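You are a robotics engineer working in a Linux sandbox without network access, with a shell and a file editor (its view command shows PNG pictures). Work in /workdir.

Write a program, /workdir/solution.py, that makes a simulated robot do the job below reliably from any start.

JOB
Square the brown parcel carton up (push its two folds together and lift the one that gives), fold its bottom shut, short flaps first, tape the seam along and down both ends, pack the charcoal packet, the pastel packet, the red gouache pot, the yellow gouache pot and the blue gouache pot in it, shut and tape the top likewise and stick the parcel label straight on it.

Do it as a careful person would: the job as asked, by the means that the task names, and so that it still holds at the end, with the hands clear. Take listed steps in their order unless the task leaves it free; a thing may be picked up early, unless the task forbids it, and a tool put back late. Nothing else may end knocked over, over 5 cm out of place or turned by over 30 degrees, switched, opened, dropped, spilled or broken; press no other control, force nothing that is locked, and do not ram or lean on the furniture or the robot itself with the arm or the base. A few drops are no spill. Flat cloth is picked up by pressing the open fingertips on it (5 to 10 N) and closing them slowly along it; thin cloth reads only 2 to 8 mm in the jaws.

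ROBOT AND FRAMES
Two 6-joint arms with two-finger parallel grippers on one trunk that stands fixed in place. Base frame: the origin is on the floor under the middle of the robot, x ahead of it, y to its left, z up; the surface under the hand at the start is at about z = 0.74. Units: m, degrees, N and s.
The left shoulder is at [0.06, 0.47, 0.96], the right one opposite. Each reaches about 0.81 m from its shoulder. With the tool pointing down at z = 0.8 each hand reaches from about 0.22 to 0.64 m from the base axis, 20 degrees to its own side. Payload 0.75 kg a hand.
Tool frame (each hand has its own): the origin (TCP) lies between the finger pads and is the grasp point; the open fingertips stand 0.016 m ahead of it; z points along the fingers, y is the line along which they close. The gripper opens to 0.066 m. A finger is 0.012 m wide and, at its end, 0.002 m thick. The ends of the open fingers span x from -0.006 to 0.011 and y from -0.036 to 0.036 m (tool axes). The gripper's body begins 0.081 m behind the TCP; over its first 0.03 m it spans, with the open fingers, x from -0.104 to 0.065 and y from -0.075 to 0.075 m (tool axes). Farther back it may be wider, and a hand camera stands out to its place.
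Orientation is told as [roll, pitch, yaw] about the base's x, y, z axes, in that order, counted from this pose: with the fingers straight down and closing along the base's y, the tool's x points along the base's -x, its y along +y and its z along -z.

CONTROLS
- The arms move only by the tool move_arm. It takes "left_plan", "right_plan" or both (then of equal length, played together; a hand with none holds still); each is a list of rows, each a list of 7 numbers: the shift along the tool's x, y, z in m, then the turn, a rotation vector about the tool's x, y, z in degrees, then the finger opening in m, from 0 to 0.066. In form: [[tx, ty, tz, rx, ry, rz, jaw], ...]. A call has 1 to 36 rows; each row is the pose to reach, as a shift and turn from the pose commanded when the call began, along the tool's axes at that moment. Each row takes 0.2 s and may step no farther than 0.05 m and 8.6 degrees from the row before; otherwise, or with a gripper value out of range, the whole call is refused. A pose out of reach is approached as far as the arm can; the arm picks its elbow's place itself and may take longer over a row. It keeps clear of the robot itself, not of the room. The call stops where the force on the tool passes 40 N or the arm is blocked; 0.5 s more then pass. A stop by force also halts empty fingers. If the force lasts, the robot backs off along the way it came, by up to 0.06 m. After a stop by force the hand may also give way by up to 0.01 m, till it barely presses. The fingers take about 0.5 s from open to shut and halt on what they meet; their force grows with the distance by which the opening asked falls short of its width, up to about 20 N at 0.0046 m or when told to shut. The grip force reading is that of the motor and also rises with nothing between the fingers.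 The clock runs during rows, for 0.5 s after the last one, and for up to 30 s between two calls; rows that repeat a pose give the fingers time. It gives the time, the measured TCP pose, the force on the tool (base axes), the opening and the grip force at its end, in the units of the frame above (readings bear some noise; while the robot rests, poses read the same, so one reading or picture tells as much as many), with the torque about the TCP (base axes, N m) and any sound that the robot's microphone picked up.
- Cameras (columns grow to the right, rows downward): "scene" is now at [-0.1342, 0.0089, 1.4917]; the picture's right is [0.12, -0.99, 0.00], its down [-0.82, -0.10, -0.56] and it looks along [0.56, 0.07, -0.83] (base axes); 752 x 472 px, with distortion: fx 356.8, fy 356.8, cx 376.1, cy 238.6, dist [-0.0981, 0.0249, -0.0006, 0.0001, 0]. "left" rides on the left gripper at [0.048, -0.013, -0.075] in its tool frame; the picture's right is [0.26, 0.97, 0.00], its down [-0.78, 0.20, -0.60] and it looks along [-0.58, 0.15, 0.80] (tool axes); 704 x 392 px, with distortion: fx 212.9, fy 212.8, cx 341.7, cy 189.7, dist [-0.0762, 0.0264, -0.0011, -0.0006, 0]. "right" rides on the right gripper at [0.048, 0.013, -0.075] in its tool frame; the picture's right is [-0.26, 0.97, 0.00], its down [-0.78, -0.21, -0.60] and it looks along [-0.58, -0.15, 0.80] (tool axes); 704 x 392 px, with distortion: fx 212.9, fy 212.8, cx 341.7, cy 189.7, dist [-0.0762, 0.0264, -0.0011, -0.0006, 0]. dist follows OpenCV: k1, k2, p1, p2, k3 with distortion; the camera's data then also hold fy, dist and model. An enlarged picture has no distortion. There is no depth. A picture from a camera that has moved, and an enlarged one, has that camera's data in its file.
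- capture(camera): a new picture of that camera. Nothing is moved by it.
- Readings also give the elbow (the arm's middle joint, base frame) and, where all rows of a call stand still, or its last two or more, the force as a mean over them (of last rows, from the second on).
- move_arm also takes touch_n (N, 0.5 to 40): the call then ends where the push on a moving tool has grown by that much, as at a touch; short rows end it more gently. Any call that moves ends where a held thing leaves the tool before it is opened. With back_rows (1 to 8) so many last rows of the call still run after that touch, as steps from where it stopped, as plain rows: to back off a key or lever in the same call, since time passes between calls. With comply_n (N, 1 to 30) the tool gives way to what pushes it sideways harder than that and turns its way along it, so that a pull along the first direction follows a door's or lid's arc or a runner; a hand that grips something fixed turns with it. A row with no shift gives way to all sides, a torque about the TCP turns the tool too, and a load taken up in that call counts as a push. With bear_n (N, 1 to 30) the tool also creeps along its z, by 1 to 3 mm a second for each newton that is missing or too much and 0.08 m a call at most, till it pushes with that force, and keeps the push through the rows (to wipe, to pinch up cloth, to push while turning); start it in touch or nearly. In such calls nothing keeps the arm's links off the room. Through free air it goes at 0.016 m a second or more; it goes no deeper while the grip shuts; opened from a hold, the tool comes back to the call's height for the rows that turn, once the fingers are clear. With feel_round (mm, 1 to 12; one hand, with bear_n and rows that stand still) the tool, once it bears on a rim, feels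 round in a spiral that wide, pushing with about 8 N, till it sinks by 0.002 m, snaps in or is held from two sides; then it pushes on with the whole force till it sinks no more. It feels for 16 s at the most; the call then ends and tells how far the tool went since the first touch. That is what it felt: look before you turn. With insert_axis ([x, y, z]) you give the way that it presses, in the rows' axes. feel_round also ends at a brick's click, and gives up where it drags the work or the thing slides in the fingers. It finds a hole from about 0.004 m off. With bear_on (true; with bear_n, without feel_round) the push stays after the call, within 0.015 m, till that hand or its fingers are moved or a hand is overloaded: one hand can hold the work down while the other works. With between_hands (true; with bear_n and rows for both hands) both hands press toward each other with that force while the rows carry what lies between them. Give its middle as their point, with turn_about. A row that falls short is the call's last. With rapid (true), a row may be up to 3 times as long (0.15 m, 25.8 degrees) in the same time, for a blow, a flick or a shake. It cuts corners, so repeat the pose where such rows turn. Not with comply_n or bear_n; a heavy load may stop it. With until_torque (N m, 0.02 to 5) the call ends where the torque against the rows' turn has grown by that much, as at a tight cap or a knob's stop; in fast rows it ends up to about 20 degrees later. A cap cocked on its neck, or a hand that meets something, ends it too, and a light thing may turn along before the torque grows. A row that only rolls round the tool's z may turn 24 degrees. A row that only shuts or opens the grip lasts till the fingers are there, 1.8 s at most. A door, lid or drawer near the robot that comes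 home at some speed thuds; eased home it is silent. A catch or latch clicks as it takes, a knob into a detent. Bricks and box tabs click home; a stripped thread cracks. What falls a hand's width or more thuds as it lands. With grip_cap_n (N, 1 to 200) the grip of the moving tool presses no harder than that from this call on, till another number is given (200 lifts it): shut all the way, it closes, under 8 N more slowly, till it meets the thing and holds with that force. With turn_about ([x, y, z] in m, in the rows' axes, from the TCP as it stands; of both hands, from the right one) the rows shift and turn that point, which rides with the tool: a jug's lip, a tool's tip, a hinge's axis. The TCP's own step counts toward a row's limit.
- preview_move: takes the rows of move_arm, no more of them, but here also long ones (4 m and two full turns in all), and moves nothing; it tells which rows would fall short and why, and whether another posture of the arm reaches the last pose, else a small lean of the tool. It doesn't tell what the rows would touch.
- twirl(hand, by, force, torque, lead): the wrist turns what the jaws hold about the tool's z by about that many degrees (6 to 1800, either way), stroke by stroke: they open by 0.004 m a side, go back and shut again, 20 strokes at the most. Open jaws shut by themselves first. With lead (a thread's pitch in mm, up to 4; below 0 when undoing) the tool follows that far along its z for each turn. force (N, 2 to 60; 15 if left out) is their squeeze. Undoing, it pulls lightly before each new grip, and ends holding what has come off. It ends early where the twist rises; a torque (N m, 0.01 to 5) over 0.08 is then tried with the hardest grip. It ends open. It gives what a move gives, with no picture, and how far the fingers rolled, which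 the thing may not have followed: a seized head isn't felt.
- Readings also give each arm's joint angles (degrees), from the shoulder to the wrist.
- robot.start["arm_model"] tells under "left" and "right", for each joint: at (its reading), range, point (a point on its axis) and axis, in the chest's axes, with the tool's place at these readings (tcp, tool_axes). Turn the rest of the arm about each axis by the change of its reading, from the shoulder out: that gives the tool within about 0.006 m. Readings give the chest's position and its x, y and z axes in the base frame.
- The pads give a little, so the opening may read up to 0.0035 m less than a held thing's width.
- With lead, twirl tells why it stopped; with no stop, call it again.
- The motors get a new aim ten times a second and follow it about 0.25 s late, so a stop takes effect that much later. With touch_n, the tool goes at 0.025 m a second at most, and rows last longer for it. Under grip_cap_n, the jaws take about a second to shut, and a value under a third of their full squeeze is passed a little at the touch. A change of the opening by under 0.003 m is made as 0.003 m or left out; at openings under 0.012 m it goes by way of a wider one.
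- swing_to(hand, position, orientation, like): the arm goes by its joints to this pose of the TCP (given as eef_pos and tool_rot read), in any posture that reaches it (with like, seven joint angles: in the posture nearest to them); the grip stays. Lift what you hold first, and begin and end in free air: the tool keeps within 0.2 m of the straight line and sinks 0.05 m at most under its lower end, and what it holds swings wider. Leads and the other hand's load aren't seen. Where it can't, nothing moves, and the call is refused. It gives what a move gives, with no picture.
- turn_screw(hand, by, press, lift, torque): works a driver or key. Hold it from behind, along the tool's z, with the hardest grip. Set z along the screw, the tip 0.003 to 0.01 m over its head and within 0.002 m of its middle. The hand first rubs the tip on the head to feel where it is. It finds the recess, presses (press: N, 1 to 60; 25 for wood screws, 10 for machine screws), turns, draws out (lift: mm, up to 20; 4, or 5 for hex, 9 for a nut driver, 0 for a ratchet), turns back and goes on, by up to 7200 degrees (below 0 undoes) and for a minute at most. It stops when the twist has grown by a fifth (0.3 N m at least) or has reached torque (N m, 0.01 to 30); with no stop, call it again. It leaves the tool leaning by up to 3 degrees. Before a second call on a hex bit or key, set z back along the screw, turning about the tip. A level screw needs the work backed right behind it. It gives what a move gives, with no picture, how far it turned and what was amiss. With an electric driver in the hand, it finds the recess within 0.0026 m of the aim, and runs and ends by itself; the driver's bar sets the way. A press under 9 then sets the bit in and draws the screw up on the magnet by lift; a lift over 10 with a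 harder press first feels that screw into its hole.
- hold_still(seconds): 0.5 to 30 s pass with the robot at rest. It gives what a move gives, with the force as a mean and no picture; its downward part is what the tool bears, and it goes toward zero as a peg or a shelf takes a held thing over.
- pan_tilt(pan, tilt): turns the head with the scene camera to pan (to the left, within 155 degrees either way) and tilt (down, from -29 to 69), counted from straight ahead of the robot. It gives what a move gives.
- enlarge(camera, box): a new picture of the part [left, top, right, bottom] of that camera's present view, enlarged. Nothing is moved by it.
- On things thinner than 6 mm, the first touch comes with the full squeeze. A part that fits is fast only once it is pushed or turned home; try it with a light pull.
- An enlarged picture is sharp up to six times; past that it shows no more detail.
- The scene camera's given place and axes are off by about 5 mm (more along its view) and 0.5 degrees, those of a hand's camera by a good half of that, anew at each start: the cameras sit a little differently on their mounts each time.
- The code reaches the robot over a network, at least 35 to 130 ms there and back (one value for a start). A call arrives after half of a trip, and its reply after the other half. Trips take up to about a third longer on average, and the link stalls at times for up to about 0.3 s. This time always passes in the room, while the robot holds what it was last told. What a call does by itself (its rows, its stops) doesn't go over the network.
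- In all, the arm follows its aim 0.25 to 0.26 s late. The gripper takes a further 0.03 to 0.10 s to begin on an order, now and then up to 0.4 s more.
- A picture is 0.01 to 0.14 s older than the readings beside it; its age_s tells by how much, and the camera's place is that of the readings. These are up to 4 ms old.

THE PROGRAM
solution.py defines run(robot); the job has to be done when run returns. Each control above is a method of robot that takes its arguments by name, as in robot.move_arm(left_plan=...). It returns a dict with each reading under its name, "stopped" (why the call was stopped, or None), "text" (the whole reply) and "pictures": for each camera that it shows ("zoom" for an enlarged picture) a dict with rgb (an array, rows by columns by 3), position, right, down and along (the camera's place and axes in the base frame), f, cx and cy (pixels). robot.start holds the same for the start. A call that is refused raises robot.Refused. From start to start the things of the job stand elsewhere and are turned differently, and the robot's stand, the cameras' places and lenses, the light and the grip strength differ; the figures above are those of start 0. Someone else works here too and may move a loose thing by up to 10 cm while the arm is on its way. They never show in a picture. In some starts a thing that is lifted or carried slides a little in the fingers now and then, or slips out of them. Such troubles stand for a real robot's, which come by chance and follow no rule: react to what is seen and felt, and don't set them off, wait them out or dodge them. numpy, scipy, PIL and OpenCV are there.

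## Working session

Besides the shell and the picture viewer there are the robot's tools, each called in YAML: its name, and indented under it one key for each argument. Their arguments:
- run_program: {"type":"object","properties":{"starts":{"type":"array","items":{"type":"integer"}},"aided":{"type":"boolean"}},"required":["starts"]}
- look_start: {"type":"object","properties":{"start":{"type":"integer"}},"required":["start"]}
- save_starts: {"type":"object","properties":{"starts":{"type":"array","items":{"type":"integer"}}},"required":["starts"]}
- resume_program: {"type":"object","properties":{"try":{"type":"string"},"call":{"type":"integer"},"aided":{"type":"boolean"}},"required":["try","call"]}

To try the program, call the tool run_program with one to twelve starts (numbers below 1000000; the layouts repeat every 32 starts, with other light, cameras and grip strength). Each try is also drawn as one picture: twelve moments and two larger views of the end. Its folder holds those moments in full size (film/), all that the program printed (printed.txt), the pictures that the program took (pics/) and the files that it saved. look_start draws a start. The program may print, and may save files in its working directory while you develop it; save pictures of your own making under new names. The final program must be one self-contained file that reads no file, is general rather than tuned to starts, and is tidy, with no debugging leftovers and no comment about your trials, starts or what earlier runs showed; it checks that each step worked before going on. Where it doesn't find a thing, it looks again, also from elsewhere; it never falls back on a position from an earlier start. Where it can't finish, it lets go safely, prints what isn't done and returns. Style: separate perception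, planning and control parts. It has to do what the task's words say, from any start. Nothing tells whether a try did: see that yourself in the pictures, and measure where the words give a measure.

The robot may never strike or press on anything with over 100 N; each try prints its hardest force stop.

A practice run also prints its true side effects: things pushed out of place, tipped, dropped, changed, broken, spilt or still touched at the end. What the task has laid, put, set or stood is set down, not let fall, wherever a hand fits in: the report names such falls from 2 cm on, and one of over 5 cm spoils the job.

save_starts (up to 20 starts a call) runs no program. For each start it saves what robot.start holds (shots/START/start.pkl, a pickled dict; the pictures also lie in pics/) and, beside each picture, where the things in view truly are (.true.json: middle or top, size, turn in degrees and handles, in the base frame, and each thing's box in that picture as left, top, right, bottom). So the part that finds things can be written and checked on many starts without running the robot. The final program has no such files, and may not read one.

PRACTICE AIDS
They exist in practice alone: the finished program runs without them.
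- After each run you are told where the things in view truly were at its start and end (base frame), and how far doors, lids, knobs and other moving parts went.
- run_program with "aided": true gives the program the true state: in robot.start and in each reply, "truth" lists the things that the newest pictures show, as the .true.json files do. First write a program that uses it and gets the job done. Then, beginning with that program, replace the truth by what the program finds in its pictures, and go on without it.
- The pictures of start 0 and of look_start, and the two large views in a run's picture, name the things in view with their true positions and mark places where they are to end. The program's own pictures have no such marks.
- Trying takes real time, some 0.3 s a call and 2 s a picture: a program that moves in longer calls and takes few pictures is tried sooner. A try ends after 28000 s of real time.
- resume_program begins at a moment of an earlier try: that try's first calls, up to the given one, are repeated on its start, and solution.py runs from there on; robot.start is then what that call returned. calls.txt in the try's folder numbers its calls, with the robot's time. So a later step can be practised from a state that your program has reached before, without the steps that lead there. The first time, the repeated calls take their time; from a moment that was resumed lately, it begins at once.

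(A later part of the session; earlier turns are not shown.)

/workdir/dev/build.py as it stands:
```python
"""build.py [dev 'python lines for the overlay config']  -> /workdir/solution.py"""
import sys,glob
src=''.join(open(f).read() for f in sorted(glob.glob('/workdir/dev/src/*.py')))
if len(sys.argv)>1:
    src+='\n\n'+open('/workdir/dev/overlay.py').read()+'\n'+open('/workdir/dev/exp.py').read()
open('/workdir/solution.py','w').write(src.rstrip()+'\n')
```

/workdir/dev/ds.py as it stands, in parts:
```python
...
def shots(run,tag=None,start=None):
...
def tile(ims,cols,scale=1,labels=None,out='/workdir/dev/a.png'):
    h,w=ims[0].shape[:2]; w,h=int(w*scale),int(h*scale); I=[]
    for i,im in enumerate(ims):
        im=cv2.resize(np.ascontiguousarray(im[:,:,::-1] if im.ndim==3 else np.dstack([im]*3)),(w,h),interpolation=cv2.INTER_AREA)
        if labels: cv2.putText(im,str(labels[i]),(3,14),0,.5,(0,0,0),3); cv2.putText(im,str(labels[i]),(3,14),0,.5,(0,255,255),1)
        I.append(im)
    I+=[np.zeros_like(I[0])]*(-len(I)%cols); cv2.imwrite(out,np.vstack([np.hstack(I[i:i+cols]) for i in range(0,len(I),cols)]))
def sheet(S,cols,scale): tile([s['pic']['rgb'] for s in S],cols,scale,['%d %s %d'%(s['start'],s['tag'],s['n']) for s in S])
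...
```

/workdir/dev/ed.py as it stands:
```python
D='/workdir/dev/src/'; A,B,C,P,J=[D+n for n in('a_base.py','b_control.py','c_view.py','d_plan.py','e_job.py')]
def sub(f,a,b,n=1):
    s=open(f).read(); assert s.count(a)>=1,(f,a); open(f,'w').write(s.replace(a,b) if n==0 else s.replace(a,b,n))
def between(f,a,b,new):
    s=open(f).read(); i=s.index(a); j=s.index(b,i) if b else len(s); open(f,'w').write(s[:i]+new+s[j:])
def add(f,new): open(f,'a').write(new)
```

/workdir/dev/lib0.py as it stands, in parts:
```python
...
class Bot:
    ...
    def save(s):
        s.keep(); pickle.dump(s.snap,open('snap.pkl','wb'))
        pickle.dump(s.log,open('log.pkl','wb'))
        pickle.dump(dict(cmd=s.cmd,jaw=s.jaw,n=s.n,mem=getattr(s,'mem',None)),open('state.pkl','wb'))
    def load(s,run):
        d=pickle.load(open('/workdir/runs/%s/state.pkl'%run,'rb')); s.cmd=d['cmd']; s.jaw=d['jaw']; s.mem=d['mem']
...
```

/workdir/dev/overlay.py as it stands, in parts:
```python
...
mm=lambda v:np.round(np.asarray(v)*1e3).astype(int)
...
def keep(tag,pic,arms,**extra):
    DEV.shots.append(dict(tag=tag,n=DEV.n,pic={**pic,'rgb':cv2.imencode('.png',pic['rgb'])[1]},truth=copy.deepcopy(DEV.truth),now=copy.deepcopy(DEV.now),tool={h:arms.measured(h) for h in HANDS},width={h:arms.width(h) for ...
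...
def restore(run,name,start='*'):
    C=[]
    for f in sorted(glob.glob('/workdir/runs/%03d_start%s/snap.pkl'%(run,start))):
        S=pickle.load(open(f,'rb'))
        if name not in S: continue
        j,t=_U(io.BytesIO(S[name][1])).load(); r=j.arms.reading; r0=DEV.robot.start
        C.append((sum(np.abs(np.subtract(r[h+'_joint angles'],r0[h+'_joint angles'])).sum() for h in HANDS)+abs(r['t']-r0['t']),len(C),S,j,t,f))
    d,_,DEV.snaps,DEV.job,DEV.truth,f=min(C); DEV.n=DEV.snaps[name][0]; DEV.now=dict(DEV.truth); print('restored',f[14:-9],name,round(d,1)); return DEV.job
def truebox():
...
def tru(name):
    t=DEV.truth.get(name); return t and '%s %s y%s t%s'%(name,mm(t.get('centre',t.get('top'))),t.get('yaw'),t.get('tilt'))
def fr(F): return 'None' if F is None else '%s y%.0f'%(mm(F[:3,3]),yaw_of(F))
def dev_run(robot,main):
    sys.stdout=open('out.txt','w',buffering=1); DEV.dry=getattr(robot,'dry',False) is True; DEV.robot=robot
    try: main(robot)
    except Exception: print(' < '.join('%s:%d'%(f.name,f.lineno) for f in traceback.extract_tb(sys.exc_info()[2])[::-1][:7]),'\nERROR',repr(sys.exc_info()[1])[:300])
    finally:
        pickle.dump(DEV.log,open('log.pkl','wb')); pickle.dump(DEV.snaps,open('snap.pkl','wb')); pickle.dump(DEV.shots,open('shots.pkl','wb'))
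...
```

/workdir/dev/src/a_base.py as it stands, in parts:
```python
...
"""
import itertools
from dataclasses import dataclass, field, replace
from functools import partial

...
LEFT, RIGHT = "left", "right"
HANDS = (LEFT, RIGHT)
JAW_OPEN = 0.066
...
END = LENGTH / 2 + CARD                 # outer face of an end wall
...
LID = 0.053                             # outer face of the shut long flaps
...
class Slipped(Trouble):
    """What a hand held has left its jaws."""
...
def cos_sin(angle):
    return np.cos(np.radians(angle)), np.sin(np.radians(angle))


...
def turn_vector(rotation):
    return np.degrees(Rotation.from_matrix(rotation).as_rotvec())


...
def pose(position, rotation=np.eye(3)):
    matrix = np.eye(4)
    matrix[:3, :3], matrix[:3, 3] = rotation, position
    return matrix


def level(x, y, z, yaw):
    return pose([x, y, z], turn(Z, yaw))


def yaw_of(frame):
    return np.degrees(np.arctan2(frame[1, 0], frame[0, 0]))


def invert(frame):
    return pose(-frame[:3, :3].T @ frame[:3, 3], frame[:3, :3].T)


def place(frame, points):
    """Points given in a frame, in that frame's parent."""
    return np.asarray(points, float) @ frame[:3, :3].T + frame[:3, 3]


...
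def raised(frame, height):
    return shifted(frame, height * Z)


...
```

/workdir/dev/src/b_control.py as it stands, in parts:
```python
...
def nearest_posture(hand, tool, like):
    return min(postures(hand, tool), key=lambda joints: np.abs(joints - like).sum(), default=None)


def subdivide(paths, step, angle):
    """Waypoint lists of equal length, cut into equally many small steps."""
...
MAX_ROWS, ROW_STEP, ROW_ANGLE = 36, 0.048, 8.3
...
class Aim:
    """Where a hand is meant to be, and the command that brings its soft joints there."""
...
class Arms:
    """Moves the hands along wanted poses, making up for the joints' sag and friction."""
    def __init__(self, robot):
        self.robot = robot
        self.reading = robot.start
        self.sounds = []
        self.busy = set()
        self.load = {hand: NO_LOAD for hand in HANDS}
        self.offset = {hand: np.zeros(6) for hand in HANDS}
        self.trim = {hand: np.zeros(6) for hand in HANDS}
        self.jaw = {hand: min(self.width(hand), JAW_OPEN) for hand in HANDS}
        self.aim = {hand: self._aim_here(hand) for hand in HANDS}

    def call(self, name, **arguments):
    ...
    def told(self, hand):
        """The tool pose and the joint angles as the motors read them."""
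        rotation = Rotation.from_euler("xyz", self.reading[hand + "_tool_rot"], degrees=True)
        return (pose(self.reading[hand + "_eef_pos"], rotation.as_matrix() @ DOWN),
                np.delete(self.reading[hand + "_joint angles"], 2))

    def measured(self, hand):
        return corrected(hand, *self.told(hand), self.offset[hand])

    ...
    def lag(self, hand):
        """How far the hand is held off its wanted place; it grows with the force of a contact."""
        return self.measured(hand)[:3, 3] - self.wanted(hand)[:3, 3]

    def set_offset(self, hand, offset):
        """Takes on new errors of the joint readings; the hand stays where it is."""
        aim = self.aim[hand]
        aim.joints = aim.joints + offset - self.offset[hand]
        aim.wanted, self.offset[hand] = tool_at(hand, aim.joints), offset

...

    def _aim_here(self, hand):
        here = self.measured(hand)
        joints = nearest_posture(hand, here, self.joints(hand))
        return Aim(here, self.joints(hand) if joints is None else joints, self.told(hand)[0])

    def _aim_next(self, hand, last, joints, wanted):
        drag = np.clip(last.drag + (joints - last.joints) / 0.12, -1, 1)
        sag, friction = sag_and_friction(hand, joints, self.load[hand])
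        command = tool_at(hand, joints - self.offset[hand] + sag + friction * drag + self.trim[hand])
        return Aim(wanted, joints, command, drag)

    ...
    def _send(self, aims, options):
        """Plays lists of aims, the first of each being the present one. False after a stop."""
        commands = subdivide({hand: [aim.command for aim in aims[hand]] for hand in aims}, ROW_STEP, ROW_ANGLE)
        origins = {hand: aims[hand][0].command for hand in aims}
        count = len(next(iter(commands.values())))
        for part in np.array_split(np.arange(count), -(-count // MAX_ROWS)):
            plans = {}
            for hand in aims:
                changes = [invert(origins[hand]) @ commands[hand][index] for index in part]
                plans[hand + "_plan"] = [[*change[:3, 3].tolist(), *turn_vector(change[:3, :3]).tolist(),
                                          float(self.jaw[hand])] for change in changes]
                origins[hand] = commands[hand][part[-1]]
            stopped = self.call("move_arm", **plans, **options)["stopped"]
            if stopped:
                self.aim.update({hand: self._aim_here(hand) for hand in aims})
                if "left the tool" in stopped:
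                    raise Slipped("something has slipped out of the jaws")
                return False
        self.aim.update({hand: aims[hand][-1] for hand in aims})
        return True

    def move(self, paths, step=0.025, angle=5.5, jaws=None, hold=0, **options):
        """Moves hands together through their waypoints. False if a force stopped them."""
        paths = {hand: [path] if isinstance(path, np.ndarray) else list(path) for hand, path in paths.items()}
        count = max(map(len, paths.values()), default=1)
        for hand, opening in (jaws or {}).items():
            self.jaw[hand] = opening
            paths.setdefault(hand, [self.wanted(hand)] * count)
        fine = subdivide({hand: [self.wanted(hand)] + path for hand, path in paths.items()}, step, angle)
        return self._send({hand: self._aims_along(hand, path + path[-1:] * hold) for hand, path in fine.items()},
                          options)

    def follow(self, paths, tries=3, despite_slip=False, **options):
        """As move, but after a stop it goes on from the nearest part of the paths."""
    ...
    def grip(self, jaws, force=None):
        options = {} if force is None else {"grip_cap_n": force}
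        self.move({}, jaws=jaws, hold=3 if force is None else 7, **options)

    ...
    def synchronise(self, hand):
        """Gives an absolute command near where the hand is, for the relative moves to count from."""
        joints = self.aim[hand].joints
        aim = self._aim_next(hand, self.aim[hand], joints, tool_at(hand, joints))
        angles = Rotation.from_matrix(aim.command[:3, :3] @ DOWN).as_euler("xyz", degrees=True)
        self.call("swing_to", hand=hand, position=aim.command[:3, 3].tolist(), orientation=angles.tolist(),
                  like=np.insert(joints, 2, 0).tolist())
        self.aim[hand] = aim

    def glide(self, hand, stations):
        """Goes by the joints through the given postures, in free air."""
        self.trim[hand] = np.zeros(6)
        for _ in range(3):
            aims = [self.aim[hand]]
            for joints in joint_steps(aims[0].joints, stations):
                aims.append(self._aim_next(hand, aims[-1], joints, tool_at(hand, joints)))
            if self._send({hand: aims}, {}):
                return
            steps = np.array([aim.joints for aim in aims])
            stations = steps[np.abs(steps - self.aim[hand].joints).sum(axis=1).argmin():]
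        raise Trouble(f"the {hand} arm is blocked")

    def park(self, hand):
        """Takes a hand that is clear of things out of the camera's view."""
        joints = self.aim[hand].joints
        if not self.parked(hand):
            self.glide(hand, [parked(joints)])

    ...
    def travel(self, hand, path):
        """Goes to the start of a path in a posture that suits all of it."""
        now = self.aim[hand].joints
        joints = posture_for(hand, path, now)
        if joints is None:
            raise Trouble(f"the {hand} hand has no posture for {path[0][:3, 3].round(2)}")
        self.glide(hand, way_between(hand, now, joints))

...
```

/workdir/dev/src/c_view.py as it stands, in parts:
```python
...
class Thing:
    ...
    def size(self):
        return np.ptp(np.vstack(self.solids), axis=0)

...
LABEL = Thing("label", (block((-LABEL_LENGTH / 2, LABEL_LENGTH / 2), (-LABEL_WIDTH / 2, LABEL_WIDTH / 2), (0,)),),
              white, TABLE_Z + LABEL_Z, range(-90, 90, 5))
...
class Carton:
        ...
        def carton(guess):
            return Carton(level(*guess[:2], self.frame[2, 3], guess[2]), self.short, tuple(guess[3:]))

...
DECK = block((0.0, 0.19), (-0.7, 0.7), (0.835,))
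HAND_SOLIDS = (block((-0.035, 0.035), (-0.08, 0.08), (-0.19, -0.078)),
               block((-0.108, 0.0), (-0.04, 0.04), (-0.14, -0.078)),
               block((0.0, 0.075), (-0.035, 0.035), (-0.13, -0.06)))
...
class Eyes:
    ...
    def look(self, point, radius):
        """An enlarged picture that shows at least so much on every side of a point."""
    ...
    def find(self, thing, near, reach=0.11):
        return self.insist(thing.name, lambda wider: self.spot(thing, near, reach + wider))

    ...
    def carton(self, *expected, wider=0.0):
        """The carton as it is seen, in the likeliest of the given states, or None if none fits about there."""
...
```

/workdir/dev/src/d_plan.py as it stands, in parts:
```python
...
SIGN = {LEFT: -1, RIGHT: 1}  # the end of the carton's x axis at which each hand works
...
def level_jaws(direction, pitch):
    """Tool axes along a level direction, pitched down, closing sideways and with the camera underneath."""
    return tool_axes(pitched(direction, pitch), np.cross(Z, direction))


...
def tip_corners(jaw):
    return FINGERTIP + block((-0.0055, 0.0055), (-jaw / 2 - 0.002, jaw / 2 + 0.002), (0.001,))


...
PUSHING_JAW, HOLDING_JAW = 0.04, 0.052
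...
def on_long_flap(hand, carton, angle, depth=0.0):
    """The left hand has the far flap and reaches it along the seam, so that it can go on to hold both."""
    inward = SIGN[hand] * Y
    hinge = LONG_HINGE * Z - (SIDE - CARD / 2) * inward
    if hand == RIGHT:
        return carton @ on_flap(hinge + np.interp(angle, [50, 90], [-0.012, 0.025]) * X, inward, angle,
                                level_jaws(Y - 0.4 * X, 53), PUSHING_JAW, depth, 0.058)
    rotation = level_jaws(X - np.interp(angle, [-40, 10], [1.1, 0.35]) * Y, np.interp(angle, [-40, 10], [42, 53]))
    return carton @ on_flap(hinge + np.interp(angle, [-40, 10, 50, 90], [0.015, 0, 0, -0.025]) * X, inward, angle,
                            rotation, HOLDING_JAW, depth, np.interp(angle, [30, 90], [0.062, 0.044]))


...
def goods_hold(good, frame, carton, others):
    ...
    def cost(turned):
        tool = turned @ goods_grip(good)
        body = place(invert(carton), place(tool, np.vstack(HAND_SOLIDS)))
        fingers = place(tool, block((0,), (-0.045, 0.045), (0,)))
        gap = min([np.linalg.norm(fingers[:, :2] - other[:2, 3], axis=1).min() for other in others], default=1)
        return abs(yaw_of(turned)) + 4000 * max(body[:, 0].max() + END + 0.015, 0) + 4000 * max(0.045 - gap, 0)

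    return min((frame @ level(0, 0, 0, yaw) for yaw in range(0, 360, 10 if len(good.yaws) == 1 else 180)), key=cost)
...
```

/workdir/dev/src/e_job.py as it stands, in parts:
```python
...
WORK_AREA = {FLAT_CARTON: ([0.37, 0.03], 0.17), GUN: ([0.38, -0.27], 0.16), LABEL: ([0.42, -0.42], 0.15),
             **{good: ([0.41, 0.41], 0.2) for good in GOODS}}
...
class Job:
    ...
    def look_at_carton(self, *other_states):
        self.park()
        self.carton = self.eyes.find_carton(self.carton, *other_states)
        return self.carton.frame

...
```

```bash
cd /workdir/dev; f(){ echo "# $1 $2"; python3 rep.py 59 $1 $2 $3 | awk -F'|' '{split($1,a," "); split($2,h," "); split($3,t," "); if (h[4]<45||h[4]>110) printf "%s:%s,%s,%s t%d l%d%s  ", a[1]%100,t[1],t[2],t[3],t[4]-h[4],h[1]-a[2],($0~/rip/)?" RIP":""} END{print ""}'; }; f 0 242 264; f 0 278 296; f 0 545 566; f 7 634 656; f 7 690 704; f 6 564 579; f 1 190 202; f 7 377 387; f 0 203 225; f 0 505 525; f 7 155 175; f 1 154 167
```

```text
# 0 242
44:-131,-9,-43 t5 l-6  45:-134,-13,-45 t5 l-8  46:-132,-17,-43 t6 l-9  47:-134,-19,-43 t6 l-9  48:-136,-23,-44 t8 l-10  49:-135,-28,-44 t8 l-10  50:-137,-31,-47 t10 l-10  51:-137,-31,-47 t10 l-12  52:-139,-32,-47 t11 l-12  53:-138,-32,-46 t11 l-13  54:-140,-32,-47 t12 l-12  55:-140,-32,-47 t12 l-15  56:-141,-33,-48 t13 l-15  57:-144,-31,-48 t15 l-15  58:-140,-32,-47 t14 l-16  59:-143,-32,-48 t16 l-16  60:-144,-32,-49 t16 l-18  61:-144,-32,-48 t16 l-18  62:-143,-30,-60 t17 l-19  63:-145,-32,-74 t18 l-19  64:-152,-32,-62 t18 l-18  
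# 0 278
83:-151,32,-23 t4 l-1  84:-146,33,-22 t4 l-1  85:-141,31,-19 t4 l-1  86:-136,27,-18 t4 l-1  87:-130,28,-13 t4 l0  88:-130,27,-15 t5 l-4  89:-130,28,-15 t5 l-6  90:-132,22,-17 t5 l-8  91:-137,2,-16 t7 l-8  92:-138,-6,-18 t8 l-8 RIP  93:-138,-6,-19 t8 l-10  94:-137,-5,-42 t8 l-11 RIP  95:-139,-3,-58 t9 l-10  96:-142,-5,-59 t9 l-11  
# 0 545
53:-153,-1,-35 t5 l-2  54:-147,-1,-31 t5 l1  55:-139,0,-28 t4 l1  56:-137,-1,-26 t4 l-1  57:-133,-1,-24 t4 l-3  58:-132,0,-23 t4 l-6  59:-134,-4,-26 t5 l-6  60:-136,-14,-30 t7 l-6  61:-137,-18,-30 t8 l-8  62:-137,-17,-29 t8 l-10 RIP  63:-137,-24,-31 t9 l-10  64:-137,-25,-45 t10 l-12  65:-139,-27,-60 t10 l-12  66:-143,-29,-57 t10 l-11  
# 7 634
34:-149,-15,-27 t2 l-3  35:-145,-13,-24 t2 l-2  36:-140,-16,-22 t3 l-1  37:-136,-14,-21 t2 l-3  38:-134,-15,-21 t2 l-4  39:-134,-15,-21 t2 l-7  40:-135,-16,-22 t2 l-10  41:-133,-17,-23 t3 l-10  42:-134,-18,-25 t5 l-10  43:-135,-19,-24 t5 l-11  44:-135,-21,-24 t6 l-13  45:-136,-28,-25 t8 l-13  46:-137,-32,-26 t8 l-13  47:-137,-35,-27 t9 l-14  48:-137,-35,-27 t9 l-16  49:-138,-40,-29 t11 l-16  50:-138,-45,-30 t12 l-16  51:-140,-47,-30 t12 l-18  52:-141,-52,-29 t13 l-17  53:-141,-53,-29 t14 l-19  54:-141,-56,-38 t14 l-19  55:-143,-58,-50 t14 l-20  56:-148,-58,-47 t15 l-18  
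# 7 690
91:-156,2,-37 t3 l-2  92:-151,0,-33 t4 l-2  93:-149,1,-30 t3 l-3  94:-144,1,-31 t3 l-2  95:-138,2,-26 t2 l-2  96:-135,1,-24 t3 l-3  97:-133,0,-24 t3 l-4  98:-132,-2,-27 t3 l-5  99:-133,-5,-29 t5 l-6  0:-134,-5,-29 t5 l-9 RIP  1:-133,-5,-27 t5 l-12  2:-134,-6,-33 t6 l-12  3:-134,-6,-45 t6 l-11 RIP  4:-135,-6,-36 t5 l-11  
# 6 564
67:-168,-10,-24 t4 l-1  68:-160,-14,-19 t4 l0  69:-157,-11,-18 t4 l0  70:-153,-14,-16 t4 l0  71:-148,-13,-13 t4 l-1  72:-144,-10,-8 t4 l-1  73:-142,-11,-8 t4 l-3  74:-138,-9,-3 t4 l-3  75:-139,-9,-4 t5 l-7 RIP  76:-139,-9,-4 t5 l-9  77:-141,-13,-38 t6 l-10 RIP  78:-141,-15,-50 t5 l-11  79:-143,-18,-60 t5 l-9  
# 1 190
94:-143,2,-26 t0 l-1  95:-138,0,-22 t0 l-3  96:-138,-1,-23 t0 l-5  97:-139,1,-24 t0 l-7  98:-139,-1,-25 t2 l-9 RIP  99:-140,0,-27 t2 l-9  0:-138,2,-40 t3 l-11 RIP  1:-138,-1,-53 t3 l-11  
# 7 377
78:-133,1,-25 t1 l-2  79:-132,0,-23 t0 l-3  80:-132,1,-25 t1 l-7  81:-131,0,-23 t1 l-9  82:-132,0,-24 t2 l-11  83:-132,1,-23 t3 l-11 RIP  84:-132,0,-26 t3 l-12  85:-132,0,-40 t4 l-12 RIP  86:-131,-1,-54 t5 l-13  
# 0 203
6:151,6,-57 t-1 l-1  7:142,1,-54 t-1 l-2  8:136,4,-49 t0 l-2  9:133,7,-47 t-1 l0  10:133,3,-49 t-2 l4  11:132,4,-49 t-2 l5  12:133,4,-51 t-4 l7  13:133,7,-50 t-4 l8  14:133,5,-51 t-5 l10  15:132,3,-54 t-6 l8  16:134,6,-54 t-7 l10  17:134,7,-54 t-7 l12  18:133,6,-55 t-7 l13  19:132,7,-56 t-7 l14  20:133,8,-56 t-8 l17  21:135,7,-57 t-9 l18  22:134,11,-58 t-10 l17  23:134,12,-58 t-11 l18  24:135,9,-47 t-12 l16 RIP  25:134,8,-26 t-13 l17 RIP  
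# 0 505
10:151,-4,-54 t-1 l0  11:145,-4,-56 t-1 l-2  12:139,-2,-54 t-1 l-2  13:139,-6,-52 t-2 l4  14:139,-5,-52 t-2 l5  15:140,-5,-52 t-3 l7  16:138,-7,-53 t-3 l7  17:138,-7,-53 t-3 l10  18:138,-7,-52 t-4 l10  19:139,-8,-53 t-6 l12  20:139,-6,-54 t-6 l13  21:138,-6,-54 t-7 l13  22:138,-4,-55 t-8 l14 RIP  23:138,-5,-58 t-9 l15  24:140,-9,-44 t-9 l14  25:140,-5,-24 t-10 l16  
# 7 155
57:151,14,-52 t-1 l2  58:141,8,-49 t0 l-2  59:138,8,-49 t-1 l0  60:134,9,-48 t0 l2  61:134,8,-49 t-1 l6  62:135,9,-51 t-2 l7  63:133,9,-52 t-3 l7  64:133,7,-55 t-3 l8  65:133,7,-55 t-3 l11  66:133,6,-57 t-4 l11  67:134,8,-57 t-6 l12  68:133,7,-57 t-6 l13  69:135,9,-60 t-6 l15  70:133,7,-60 t-7 l16  71:134,10,-61 t-7 l17  72:133,10,-62 t-8 l18  73:139,9,-61 t-8 l16  74:141,11,-45 t-9 l19 RIP  75:139,8,-21 t-8 l21  
# 1 154
59:151,7,-55 t-2 l1  60:146,8,-50 t-1 l2  61:143,9,-49 t-1 l3  62:137,6,-47 t-1 l1  63:134,7,-43 t-1 l3  64:134,7,-44 t-1 l6 RIP  65:133,9,-44 t-2 l9  66:133,5,-30 t-2 l11  67:134,4,-9 t-3 l11  
```

```bash
cd /workdir/dev; python3 - <<'E'
import pickle,collections
c=collections.Counter()
for s in (0,1,2,6,7):
    for n,name,kw,r,w in pickle.load(open(f'/workdir/runs/059_start{s}/log.pkl','rb')): c[r.get('heard')]+=1
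print(c)
E
f(){ echo "# $1 $2"; python3 rep.py 59 $1 $2 $3 | awk -F'|' '{split($1,a," "); split($2,h," "); split($3,t," "); if ($0~/rip|snap/) printf "%s:%s,%s,%s %s; ", a[1],t[1],t[2],t[3],t[9] t[10] t[11]} END{print ""}'; }; f 1 150 210; f 1 410 470; f 0 200 300; f 0 500 570; f 7 150 400;  f 7 590 710; f 6 160 590;  python3 rep.py 59 1 163 190 | cut -d'|' -f1,3
```

```text
Counter({None: 2961, 'rip': 85, 'snap': 24, 'rip, rip': 12, 'snap, rip': 4, 'thud': 1})
# 1 150
164:134,7,-44 rip; 174:106,10,11 snap,rip; 176:72,7,11 rip; 177:12,5,11 rip,rip; 189:-23,6,11 rip; 190:-68,7,11 rip; 191:-112,9,11 rip; 198:-139,-1,-25 rip; 200:-138,2,-40 rip; 202:-142,-2,-53 snap; 
# 1 410
423:136,-4,-52 rip; 427:122,2,23 rip; 437:99,2,11 rip; 439:65,3,10 rip; 440:7,6,10 rip,rip; 453:-28,2,10 rip; 454:-69,4,10 rip; 455:-112,4,11 rip; 459:-135,-8,-26 rip; 462:-137,-6,-52 rip; 463:-138,-8,-54 snap; 
# 0 200
224:135,9,-47 rip; 225:134,8,-26 rip; 226:114,8,21 rip; 230:131,3,5 rip; 234:26,-3,18 snap; 237:30,2,14 rip; 239:-12,-2,14 rip; 240:-54,-3,14 rip; 241:-103,-1,14 rip,rip; 250:-137,-31,-47 snap; 277:107,4,15 rip; 279:62,1,15 rip; 280:-9,4,15 rip,rip; 282:-173,35,39 snap; 292:-138,-6,-18 rip; 294:-137,-5,-42 rip; 296:-142,-5,-59 snap; 
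# 0 500
522:138,-4,-55 rip; 526:114,2,21 snap,rip; 533:102,-8,11 rip; 535:66,-6,11 rip; 536:8,-7,12 rip,rip; 546:-1,-5,12 rip; 548:-40,-8,12 rip; 549:-86,-8,12 rip; 550:-132,-2,-6 rip; 562:-137,-17,-29 rip; 566:-143,-29,-57 snap; 
# 7 150
174:141,11,-45 rip; 176:113,18,27 rip; 187:139,15,-3 rip; 189:140,12,-28 rip; 191:26,4,23 snap; 197:26,9,14 rip; 199:-9,10,14 rip; 200:-57,8,15 rip; 201:-104,7,15 rip,rip; 206:-134,-11,-43 snap,rip; 212:126,-1,35 snap; 255:-131,-13,-36 rip; 257:-130,-16,-43 rip; 259:-133,-18,-45 snap; 283:141,4,-51 rip; 285:34,18,24 snap; 288:-137,-4,-24 rip; 290:-134,-9,-51 rip; 294:133,-3,36 snap; 350:141,0,-51 rip; 353:141,3,-9 rip; 359:113,7,15 rip; 361:79,5,14 rip; 362:22,4,15 rip; 373:-17,4,15 rip; 374:-60,4,14 rip,rip; 375:-106,5,14 rip; 383:-132,1,-23 rip; 385:-132,0,-40 rip; 387:-135,0,-54 snap; 
# 7 590
604:138,-4,-53 rip; 613:103,2,13 snap,rip; 615:71,-1,11 rip,rip; 616:11,-1,13 rip,rip; 629:-28,-5,12 rip; 630:-73,-6,12 rip; 631:-133,-12,1 rip; 656:-148,-58,-47 snap; 700:-134,-5,-29 rip; 703:-134,-6,-45 rip; 704:-135,-6,-36 snap; 
# 6 160
184:84,1,38 rip; 194:97,1,12 rip; 195:61,1,11 rip; 196:3,-3,11 rip,rip; 208:-26,-3,11 rip; 209:-69,-4,12 rip; 210:-115,-6,12 rip; 227:-147,-45,-46 snap; 304:134,-5,-40 rip; 306:134,-7,-34 rip; 310:-182,-6,36 snap; 441:105,-3,11 rip; 443:71,-2,11 rip; 444:15,-5,11 rip,rip; 456:-19,-8,11 rip; 457:-60,-7,11 rip,rip; 458:-111,-6,12 rip; 472:-145,-44,-44 snap; 510:134,2,-39 rip; 512:94,24,43 rip; 514:-166,-5,34 snap; 556:-142,-28,-32 rip; 560:-147,-38,-42 snap; 575:-139,-9,-4 rip; 577:-141,-13,-38 rip; 579:-143,-18,-60 snap; 
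163 129 14 -34 119 | 134 7 -43 117 b 360 -92 -31 
164 125 14 -33 119 | 134 7 -44 117 b 360 -92 -31 rip
165 122 13 -32 120 | 133 9 -44 117 b 360 -92 -31 
166 119 13 -11 121 | 133 5 -30 117 b 360 -92 -31 
167 119 14 10 119 | 134 4 -9 115 b 359 -92 -31 
168 117 14 40 115 | 122 7 24 112 b 359 -92 -31 
169 115 15 43 100 | 120 8 30 99 b 359 -93 -31 
170 105 14 48 100 | 111 7 33 98 b 359 -93 -31 
171 105 14 27 100 | 111 4 12 99 b 359 -93 -31 
172 105 14 22 100 | 108 9 11 99 b 359 -93 -31 
173 105 14 18 100 | 106 10 11 99 b 359 -93 -31 
174 105 14 15 100 | 106 10 11 99 b 359 -93 -31 snap, rip
175 105 14 12 100 | 104 10 11 99 b 359 -93 -31 
176 70 14 12 100 | 72 7 11 99 b 359 -93 -31 rip
177 12 12 12 97 | 12 5 11 97 b 359 -93 -31 rip, rip
178 12 12 33 97 | 15 3 23 97 b 359 -93 -31 
179 12 16 33 97 | 15 6 23 96 b 357 -97 -30 
180 15 16 48 95 | 18 7 38 95 b 357 -97 -30 
181 15 16 28 94 | 18 5 16 93 b 357 -97 -30 
182 15 16 23 94 | 18 8 11 93 b 357 -97 -30 
183 15 16 19 94 | 16 8 11 93 b 357 -97 -30 
184 15 16 16 94 | 15 8 11 93 b 357 -97 -30 
185 15 16 13 94 | 14 7 11 93 b 357 -97 -30 
186 15 16 10 94 | 15 10 11 93 b 357 -97 -30 
187 15 16 7 94 | 15 9 11 93 b 357 -97 -30 
188 15 16 4 94 | 15 9 11 93 b 357 -97 -30 
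189 -26 16 4 92 | -23 6 11 92 b 357 -97 -30 rip
190 -71 16 4 89 | -68 7 11 89 b 357 -97 -30 rip
```

```bash
cd /workdir; cat > /tmp/q.py <<'E'
import sys; sys.path.insert(0,'/workdir/dev')
from ds import *
S=[s for s in shots(59,'bare_spots',7)]
print([s['n'] for s in S])
ims=[s['pic']['rgb'][100:472,150:600] for s in S[:6]]
tile(ims,3,0.8,[str(s['n']) for s in S[:6]])
E
python3 /tmp/q.py; ls runs/059_start1/film
```

```text
[214, 233, 263, 296, 391, 660, 688, 708]
00_0s.png
01_40s.png
02_74s.png
03_113s.png
04_157s.png
05_263s.png
06_335s.png
07_469s.png
08_651s.png
09_846s.png
10_944s.png
11_1072s.png
```

View /workdir/dev/a.png

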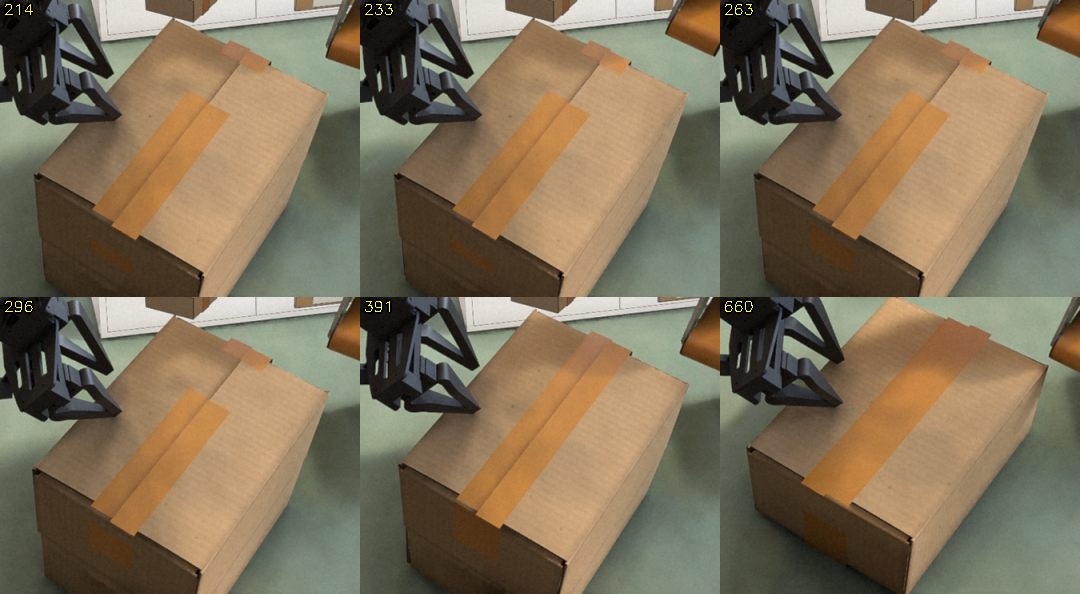

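```bash
cd /workdir; python3 - <<'E'
from PIL import Image
ims=[Image.open(f'runs/059_start{s}/film.png') for s in (1,7)]
print(ims[0].size)
W,H=ims[0].size
o=Image.new('RGB',(W,int(H*.4)*2))
for i,im in enumerate(ims): o.paste(im.crop((0,H-int(H*.4),W,H)),(0,i*int(H*.4)))
o=o.resize((1100,int(o.size[1]*1100/W))); o.save('dev/a.png'); print(o.size)
E
```

```text
(1280, 1000)
(1100, 687)
```

View /workdir/dev/a.png

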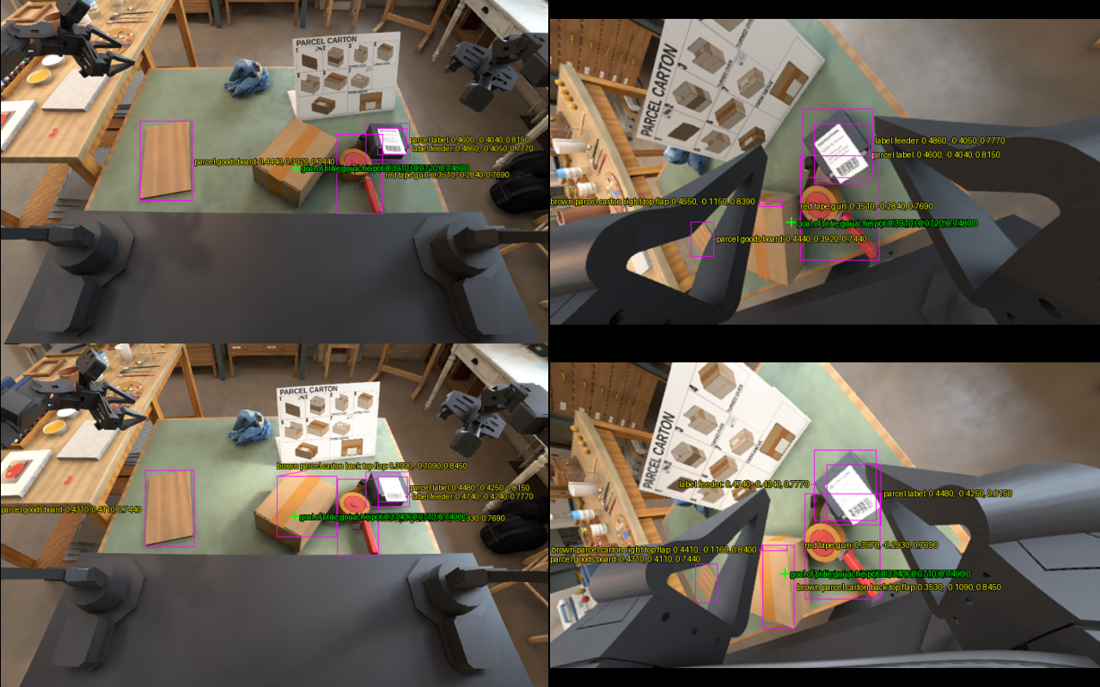

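```bash
cd /workdir/dev; cat > /tmp/e.py <<'E'
from ed import *
sub(B,'''        self.busy = set()
''','''        self.busy = set()
        self.adrift = set()  # hands whose commanded pose is known only roughly
''')
between(B,'    def _aim_here(self, hand):','    def _aim_next(','''    def _aim_here(self, hand):
        here = self.measured(hand)
        joints = nearest_posture(hand, here, self.joints(hand))
        return Aim(here, self.joints(hand) if joints is None else joints, self.told(hand)[0])

''')
between(B,'''            stopped = self.call("move_arm", **plans, **options)["stopped"]''','''        self.aim.update({hand: aims[hand][-1] for hand in aims})''','''            idle = {hand: self.told(hand)[0] for hand in HANDS if hand not in aims}
            reply = self.call("move_arm", **plans, **options)
            if reply["stopped"] or any("out of reach" in key for key in reply):
                self.adrift.update(aims)
                self.aim.update({hand: self._aim_here(hand) for hand in aims})
                if reply["stopped"]:
                    self._restore(idle)
                if "left the tool" in (reply["stopped"] or ""):
                    raise Slipped("something has slipped out of the jaws")
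                return False
''')
sub(B,'''    def move(self, paths, step=0.025''','''    def _restore(self, idle):
        """A stop also turns the command of a resting hand into its measured pose; this gives the old one again."""
        for hand, tool in idle.items():
            aim = self.aim[hand]
            self.adrift.add(hand)
            change = invert(tool) @ aim.command
            steps = subdivide({hand: [np.eye(4), change]}, ROW_STEP, ROW_ANGLE)[hand]
            self.call("move_arm", **{hand + "_plan": self._rows(hand, steps)})

    def _rows(self, hand, changes):
        return [[*change[:3, 3].tolist(), *turn_vector(change[:3, :3]).tolist(), float(self.jaw[hand])]
                for change in changes]

    def move(self, paths, step=0.025''')
between(B,'''                changes = [invert(origins[hand]) @ commands[hand][index] for index in part]''','''                origins[hand] = commands''','''                plans[hand + "_plan"] = self._rows(hand, [invert(origins[hand]) @ commands[hand][index] for index in part])
''')
sub(B,'''            change = invert(tool) @ aim.command
            steps = subdivide({hand: [np.eye(4), change]}, ROW_STEP, ROW_ANGLE)[hand]
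''','''            steps = subdivide({hand: [np.eye(4), invert(tool) @ aim.command]}, ROW_STEP, ROW_ANGLE)[hand]
''')
sub(B,'''            aim = self.aim[hand]
            self.adrift.add(hand)
''','''            self.adrift.add(hand)
''')
sub(B,'invert(tool) @ aim.command]','invert(tool) @ self.aim[hand].command]')
sub(B,'''                  like=np.insert(joints, 2, 0).tolist())
        self.aim[hand] = aim
''','''                  like=np.insert(joints, 2, 0).tolist())
        self.aim[hand] = aim
        self.adrift.discard(hand)

    def anchor(self, hand):
        """Synchronises a hand that is in free air, if there is cause for it and its posture allows."""
        if hand in self.adrift or np.linalg.norm(self.lag(hand)) > 0.009:
            with suppress(Trouble):
                self.synchronise(hand)
''')
sub(B,'''            if self._send({hand: aims}, {}):
                return
''','''            if self._send({hand: aims}, {}):
                return self.anchor(hand)
''')
sub(A,'import itertools\n','import itertools\nfrom contextlib import suppress\n')
# long flaps: push opposite each other
sub(P,'np.interp(angle, [50, 90], [-0.012, 0.025])','np.interp(angle, [55, 90], [-0.02, 0.025])')
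sub(P,'np.interp(angle, [-40, 10, 50, 90], [0.015, 0, 0, -0.025])','np.interp(angle, [-40, 10, 55, 90], [0.019, 0.009, 0.009, -0.025])')
# goods: keep off the deck
sub(P,'''        return abs(yaw_of(turned)) + 4000 * max(body[:, 0].max() + END + 0.015, 0) + 4000 * max(0.045 - gap, 0)
''','''        in_deck = np.minimum(DECK[:, 0].max() + 0.015 - hand[:, 0], DECK[0, 2] + 0.025 - hand[:, 2]).max()
        in_flaps = place(invert(carton), hand)[:, 0].max() + END + 0.015
        return abs(yaw_of(turned)) + 4000 * np.maximum([in_deck, in_flaps, 0.045 - gap], 0).sum()
''')
sub(P,'body = place(invert(carton), place(tool, np.vstack(HAND_SOLIDS)))','hand = place(tool, np.vstack(HAND_SOLIDS))')
E
python3 /tmp/e.py; sed -i 's/DEV.n=DEV.snaps\[name\]\[0\];/DEV.n=DEV.snaps[name][0]; vars(DEV.job.arms).setdefault("adrift",set());/' overlay.py
cat > /tmp/q.py <<'E'
import sys; sys.path.insert(0,'/workdir/dev')
from ds import *
for a in (-36,-10,0,10,30,50,60,70,80):
    o=[]
    for h,j in((LEFT,HOLDING_JAW),(RIGHT,PUSHING_JAW)):
        T=on_long_flap(h,np.eye(4),a); c,s=cos_sin(a); n=s*Z-c*SIGN[h]*Y; K=place(T,tip_corners(j)); o.append(mm(K[(K@n).argmin()]))
    print(a,*o)
import json
for s in range(16):
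    j=json.load(open(sorted(glob.glob('/workdir/shots/%d/pics/*scene*true.json'%s))[0])); j=j if isinstance(j,list) else j['things']
    print([ (mm(t['centre']).tolist(),t.get('yaw'),mm(t['size']).tolist() if s==0 else '') for t in j if 'label' in t['name']],end=' ')
E
python3 /tmp/q.py
```

```text
-36 [ -4 119  92] [   7 -120   93]
-10 [ -6 100 111] [  7 -99 109]
0 [ -6  89 116] [  7 -89 112]
10 [ -5  77 120] [  7 -78 114]
30 [-13  53 114] [  7 -55 110]
50 [-13  32  99] [  7 -35  97]
60 [-20  25  89] [ 19 -36  83]
70 [-26  20  78] [ 29 -31  74]
80 [-32  17  65] [ 38 -27  64]
[([384, -462, 815], -90.0, [76, 114, 0])] [([460, -404, 815], -91.0, '')] [([467, -474, 815], -85.0, '')] [([424, -480, 815], -74.0, ''), ([449, -473, 777], -74.0, '')] [([382, -424, 815], -89.0, ''), ([408, -424, 777], -89.0, '')] [([418, -401, 815], -92.0, '')] [([413, -478, 815], -77.0, '')] [([448, -425, 815], -88.0, '')] [([423, -427, 815], -94.0, '')] [([481, -475, 815], -80.0, '')] [([424, -427, 815], -71.0, '')] [([379, -482, 815], -71.0, '')] [([467, -471, 815], -90.0, '')] [([480, -470, 815], -72.0, '')] [([381, -469, 815], -97.0, '')] [([418, -487, 815], -74.0, '')] Traceback (most recent call last):
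  File "/tmp/e.py", line 1, in <module>
    from ed import *
ModuleNotFoundError: No module named 'ed'
```

```bash
cd /workdir/dev; export PYTHONPATH=/workdir/dev; python3 /tmp/e.py && python3 /tmp/q.py | head -9; cat > exp.py <<'E'
def main(robot):
    J=restore(59,'s14'); arms,eyes=J.arms,J.eyes
    for h in HANDS: arms.synchronise(h)
    J.look_at_carton(); C=J.carton.frame
    keep('top',arms.call('enlarge',camera='scene',box=[280,130,560,306])['pictures']['zoom'],arms)
    arms.grip({RIGHT:JAW_OPEN})
    for k,(x,h,p,yy) in enumerate(((.17,.03,88,-.02),(.19,.0,88,0.))):
        T=C@pose([x,yy,LID+h],level_jaws(-X,p)); arms.travel(RIGHT,[raised(T,.08),T]); arms.follow({RIGHT:T})
        keep('farwall',arms.call('capture',camera='right')['pictures']['right'],arms,C=C); arms.follow({RIGHT:raised(T,.08)})
    J.park()
    Lb=eyes.find(LABEL,*WORK_AREA[LABEL]); print(fr(Lb),tru('parcel label'))
    eyes.look(Lb[:3,3],.08)
    F=Lb if abs(yaw_of(Lb))<90 else Lb@level(0,0,0,180)
    for nm,T in (('side',F@pose([-.05,-.09,.0],level_jaws(Y,50))),('front',F@pose([-.11,0,.03],level_jaws(X,65)))):
        try:
            arms.travel(RIGHT,[raised(T,.08),T]); arms.follow({RIGHT:T})
            keep(nm,arms.call('capture',camera='right')['pictures']['right'],arms,F=F); arms.follow({RIGHT:raised(T,.08)})
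        except Trouble as e: print(nm,e)
def run(robot): dev_run(robot,main)
E
cd ..; python3 dev/build.py dev
```

```text
Traceback (most recent call last):
  File "/tmp/q.py", line 2, in <module>
    from ds import *
  File "/workdir/dev/ds.py", line 1, in <module>
    import sys,glob,pickle,cv2,numpy as np,os
ModuleNotFoundError: No module named 'cv2'
```

resume_program:
  try: "059_start1"
  call: 478
  aided: true

```text
start 1: the program ran to its end; ended at 1106 s after 25 calls; force stops 0; side effects: none; picture: runs/060_start1/film.png
truly, at the start (base frame, m): brown parcel carton middle [0.402, 0.136, 0.742], turned -91.0 degrees; charcoal packet middle [0.321, 0.366, 0.76], turned 102.0 degrees; brown parcel carton inside top [0.358, 0.137, 0.828], turned -91.0 degrees; pastel packet middle [0.404, 0.384, 0.759], turned 102.0 degrees; red gouache pot middle [0.556, 0.462, 0.774], turned 102.0 degrees; yellow gouache pot middle [0.575, 0.374, 0.774], turned 102.0 degrees; blue gouache pot middle [0.492, 0.403, 0.774], turned 102.0 degrees; parcel label middle [0.46, -0.404, 0.815], turned -91.0 degrees; brown parcel carton back wall middle [0.4, -0.034, 0.752], turned to 178.0 degrees (shut 90.0, open 0.0); brown parcel carton back bottom flap middle [0.306, -0.032, 0.752], turned to 0.0 degrees (shut 90.0, open 0.0); brown parcel carton back top flap middle [0.493, -0.035, 0.752], turned to 0.0 degrees (shut 90.0, open 0.0); brown parcel carton front bottom flap middle [0.308, 0.138, 0.742], turned to 0.0 degrees (shut 90.0, open 0.0); brown parcel carton left bottom flap middle [0.313, 0.173, 0.749], turned to 0.0 degrees (shut 90.0, open 0.0); brown parcel carton left wall middle [0.403, 0.171, 0.749], turned to 2.0 degrees (shut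 90.0, open 0.0); red tape gun middle [0.376, -0.222, 0.769], turned 3.0 degrees; brown parcel carton front top flap middle [0.496, 0.135, 0.742], turned to 0.0 degrees (shut 90.0, open 0.0)
truly, at the end (base frame, m): brown parcel carton middle [0.44, -0.001, 0.792], turned -34.0 degrees; charcoal packet middle [0.345, -0.046, 0.759], turned -122.0 degrees; brown parcel carton inside top [0.391, -0.072, 0.748], turned -34.0 degrees; pastel packet middle [0.431, -0.105, 0.758], turned -125.0 degrees; red gouache pot middle [0.425, -0.028, 0.769], turned 158.0 degrees; yellow gouache pot middle [0.383, -0.089, 0.764], turned 149.0 degrees; blue gouache pot middle [0.371, -0.106, 0.81], turned 161.0 degrees; parcel label middle [0.46, -0.404, 0.815], turned -91.0 degrees; red tape gun middle [0.351, -0.284, 0.769], turned 6.0 degrees; label feeder middle [0.486, -0.405, 0.777], turned -91.0 degrees; brown parcel carton back wall middle [0.34, -0.143, 0.792], turned to 89.1 degrees (shut 90.0, open 0.0); brown parcel carton back top flap middle [0.364, -0.107, 0.843], turned to 89.7 degrees (shut 90.0, open 0.0); brown parcel carton right top flap middle [0.455, -0.115, 0.839], turned to 90.0 degrees (shut 90.0, open 0.0); brown parcel carton right wall middle [0.491, -0.14, 0.792], turned to 90.9 degrees (shut 90.0, open 0.0); brown parcel carton back bottom flap middle [0.364, -0.107, 0.742], turned to 90.0 degrees (shut 90.0, open 0.0); brown parcel carton front top flap middle [0.416, -0.036, 0.843], turned to 90.3 degrees (shut 90.0, open 0.0)
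truly, parts that move: brown parcel carton back wall turns from 90 (shut) to 0 (open) degrees: 178 at the start, 45 to 178 on the way, 89.1 at the end; brown parcel carton back bottom flap turns from 90 (shut) to 0 (open) degrees: 0 at the start, 0 to 90.4 on the way, 90 at the end; brown parcel carton back top flap turns from 90 (shut) to 0 (open) degrees: 0 at the start, -59.4 to 90.3 on the way, 89.7 at the end; brown parcel carton front bottom flap turns from 90 (shut) to 0 (open) degrees: 0 at the start, 0 to 90.4 on the way, 90 at the end; brown parcel carton left bottom flap turns from 90 (shut) to 0 (open) degrees: 0 at the start, -8.9 to 157.6 on the way, 89.7 at the end; brown parcel carton left wall turns from 90 (shut) to 0 (open) degrees: 2 at the start, 2 to 135 on the way, 90.9 at the end; brown parcel carton front top flap turns from 90 (shut) to 0 (open) degrees: 0 at the start, -60.8 to 90.3 on the way, 90.3 at the end; brown parcel carton left top flap turns from 90 (shut) to 0 (open) degrees: 0 at the start, -10.3 to 141.4 on the way, 90 at the end
```

```bash
cd /workdir; python3 /tmp/q.py | head -9; cat runs/060_start1/out.txt; cat > /tmp/q2.py <<'E'
import sys; sys.path.insert(0,'/workdir/dev')
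from ds import *
S=[s for s in shots(60) if s['tag'] in ('top','farwall','side','front','main')]
sheet(S,2,0.8)
E
python3 /tmp/q2.py
```

```text
-36 [  1 119  92] [  -1 -120   93]
-10 [  1 100 111] [ -1 -99 109]
0 [  2  89 116] [ -1 -89 112]
10 [  4  77 120] [ -1 -78 114]
30 [ -4  53 114] [ -1 -55 110]
50 [-4 32 99] [ -1 -35  97]
60 [-9 25 89] [  8 -36  83]
70 [-19  20  78] [ 21 -31  74]
80 [-29  17  65] [ 34 -27  64]
restored 059_start1 s14 0.0
   seen Carton [392 -72] -34 [90. 90.] 1.0 0.8 | true in [391 -72 748] y-34.0
[ 460 -405  815] y-1 parcel label [ 460 -404  815] y-91.0 t0
```

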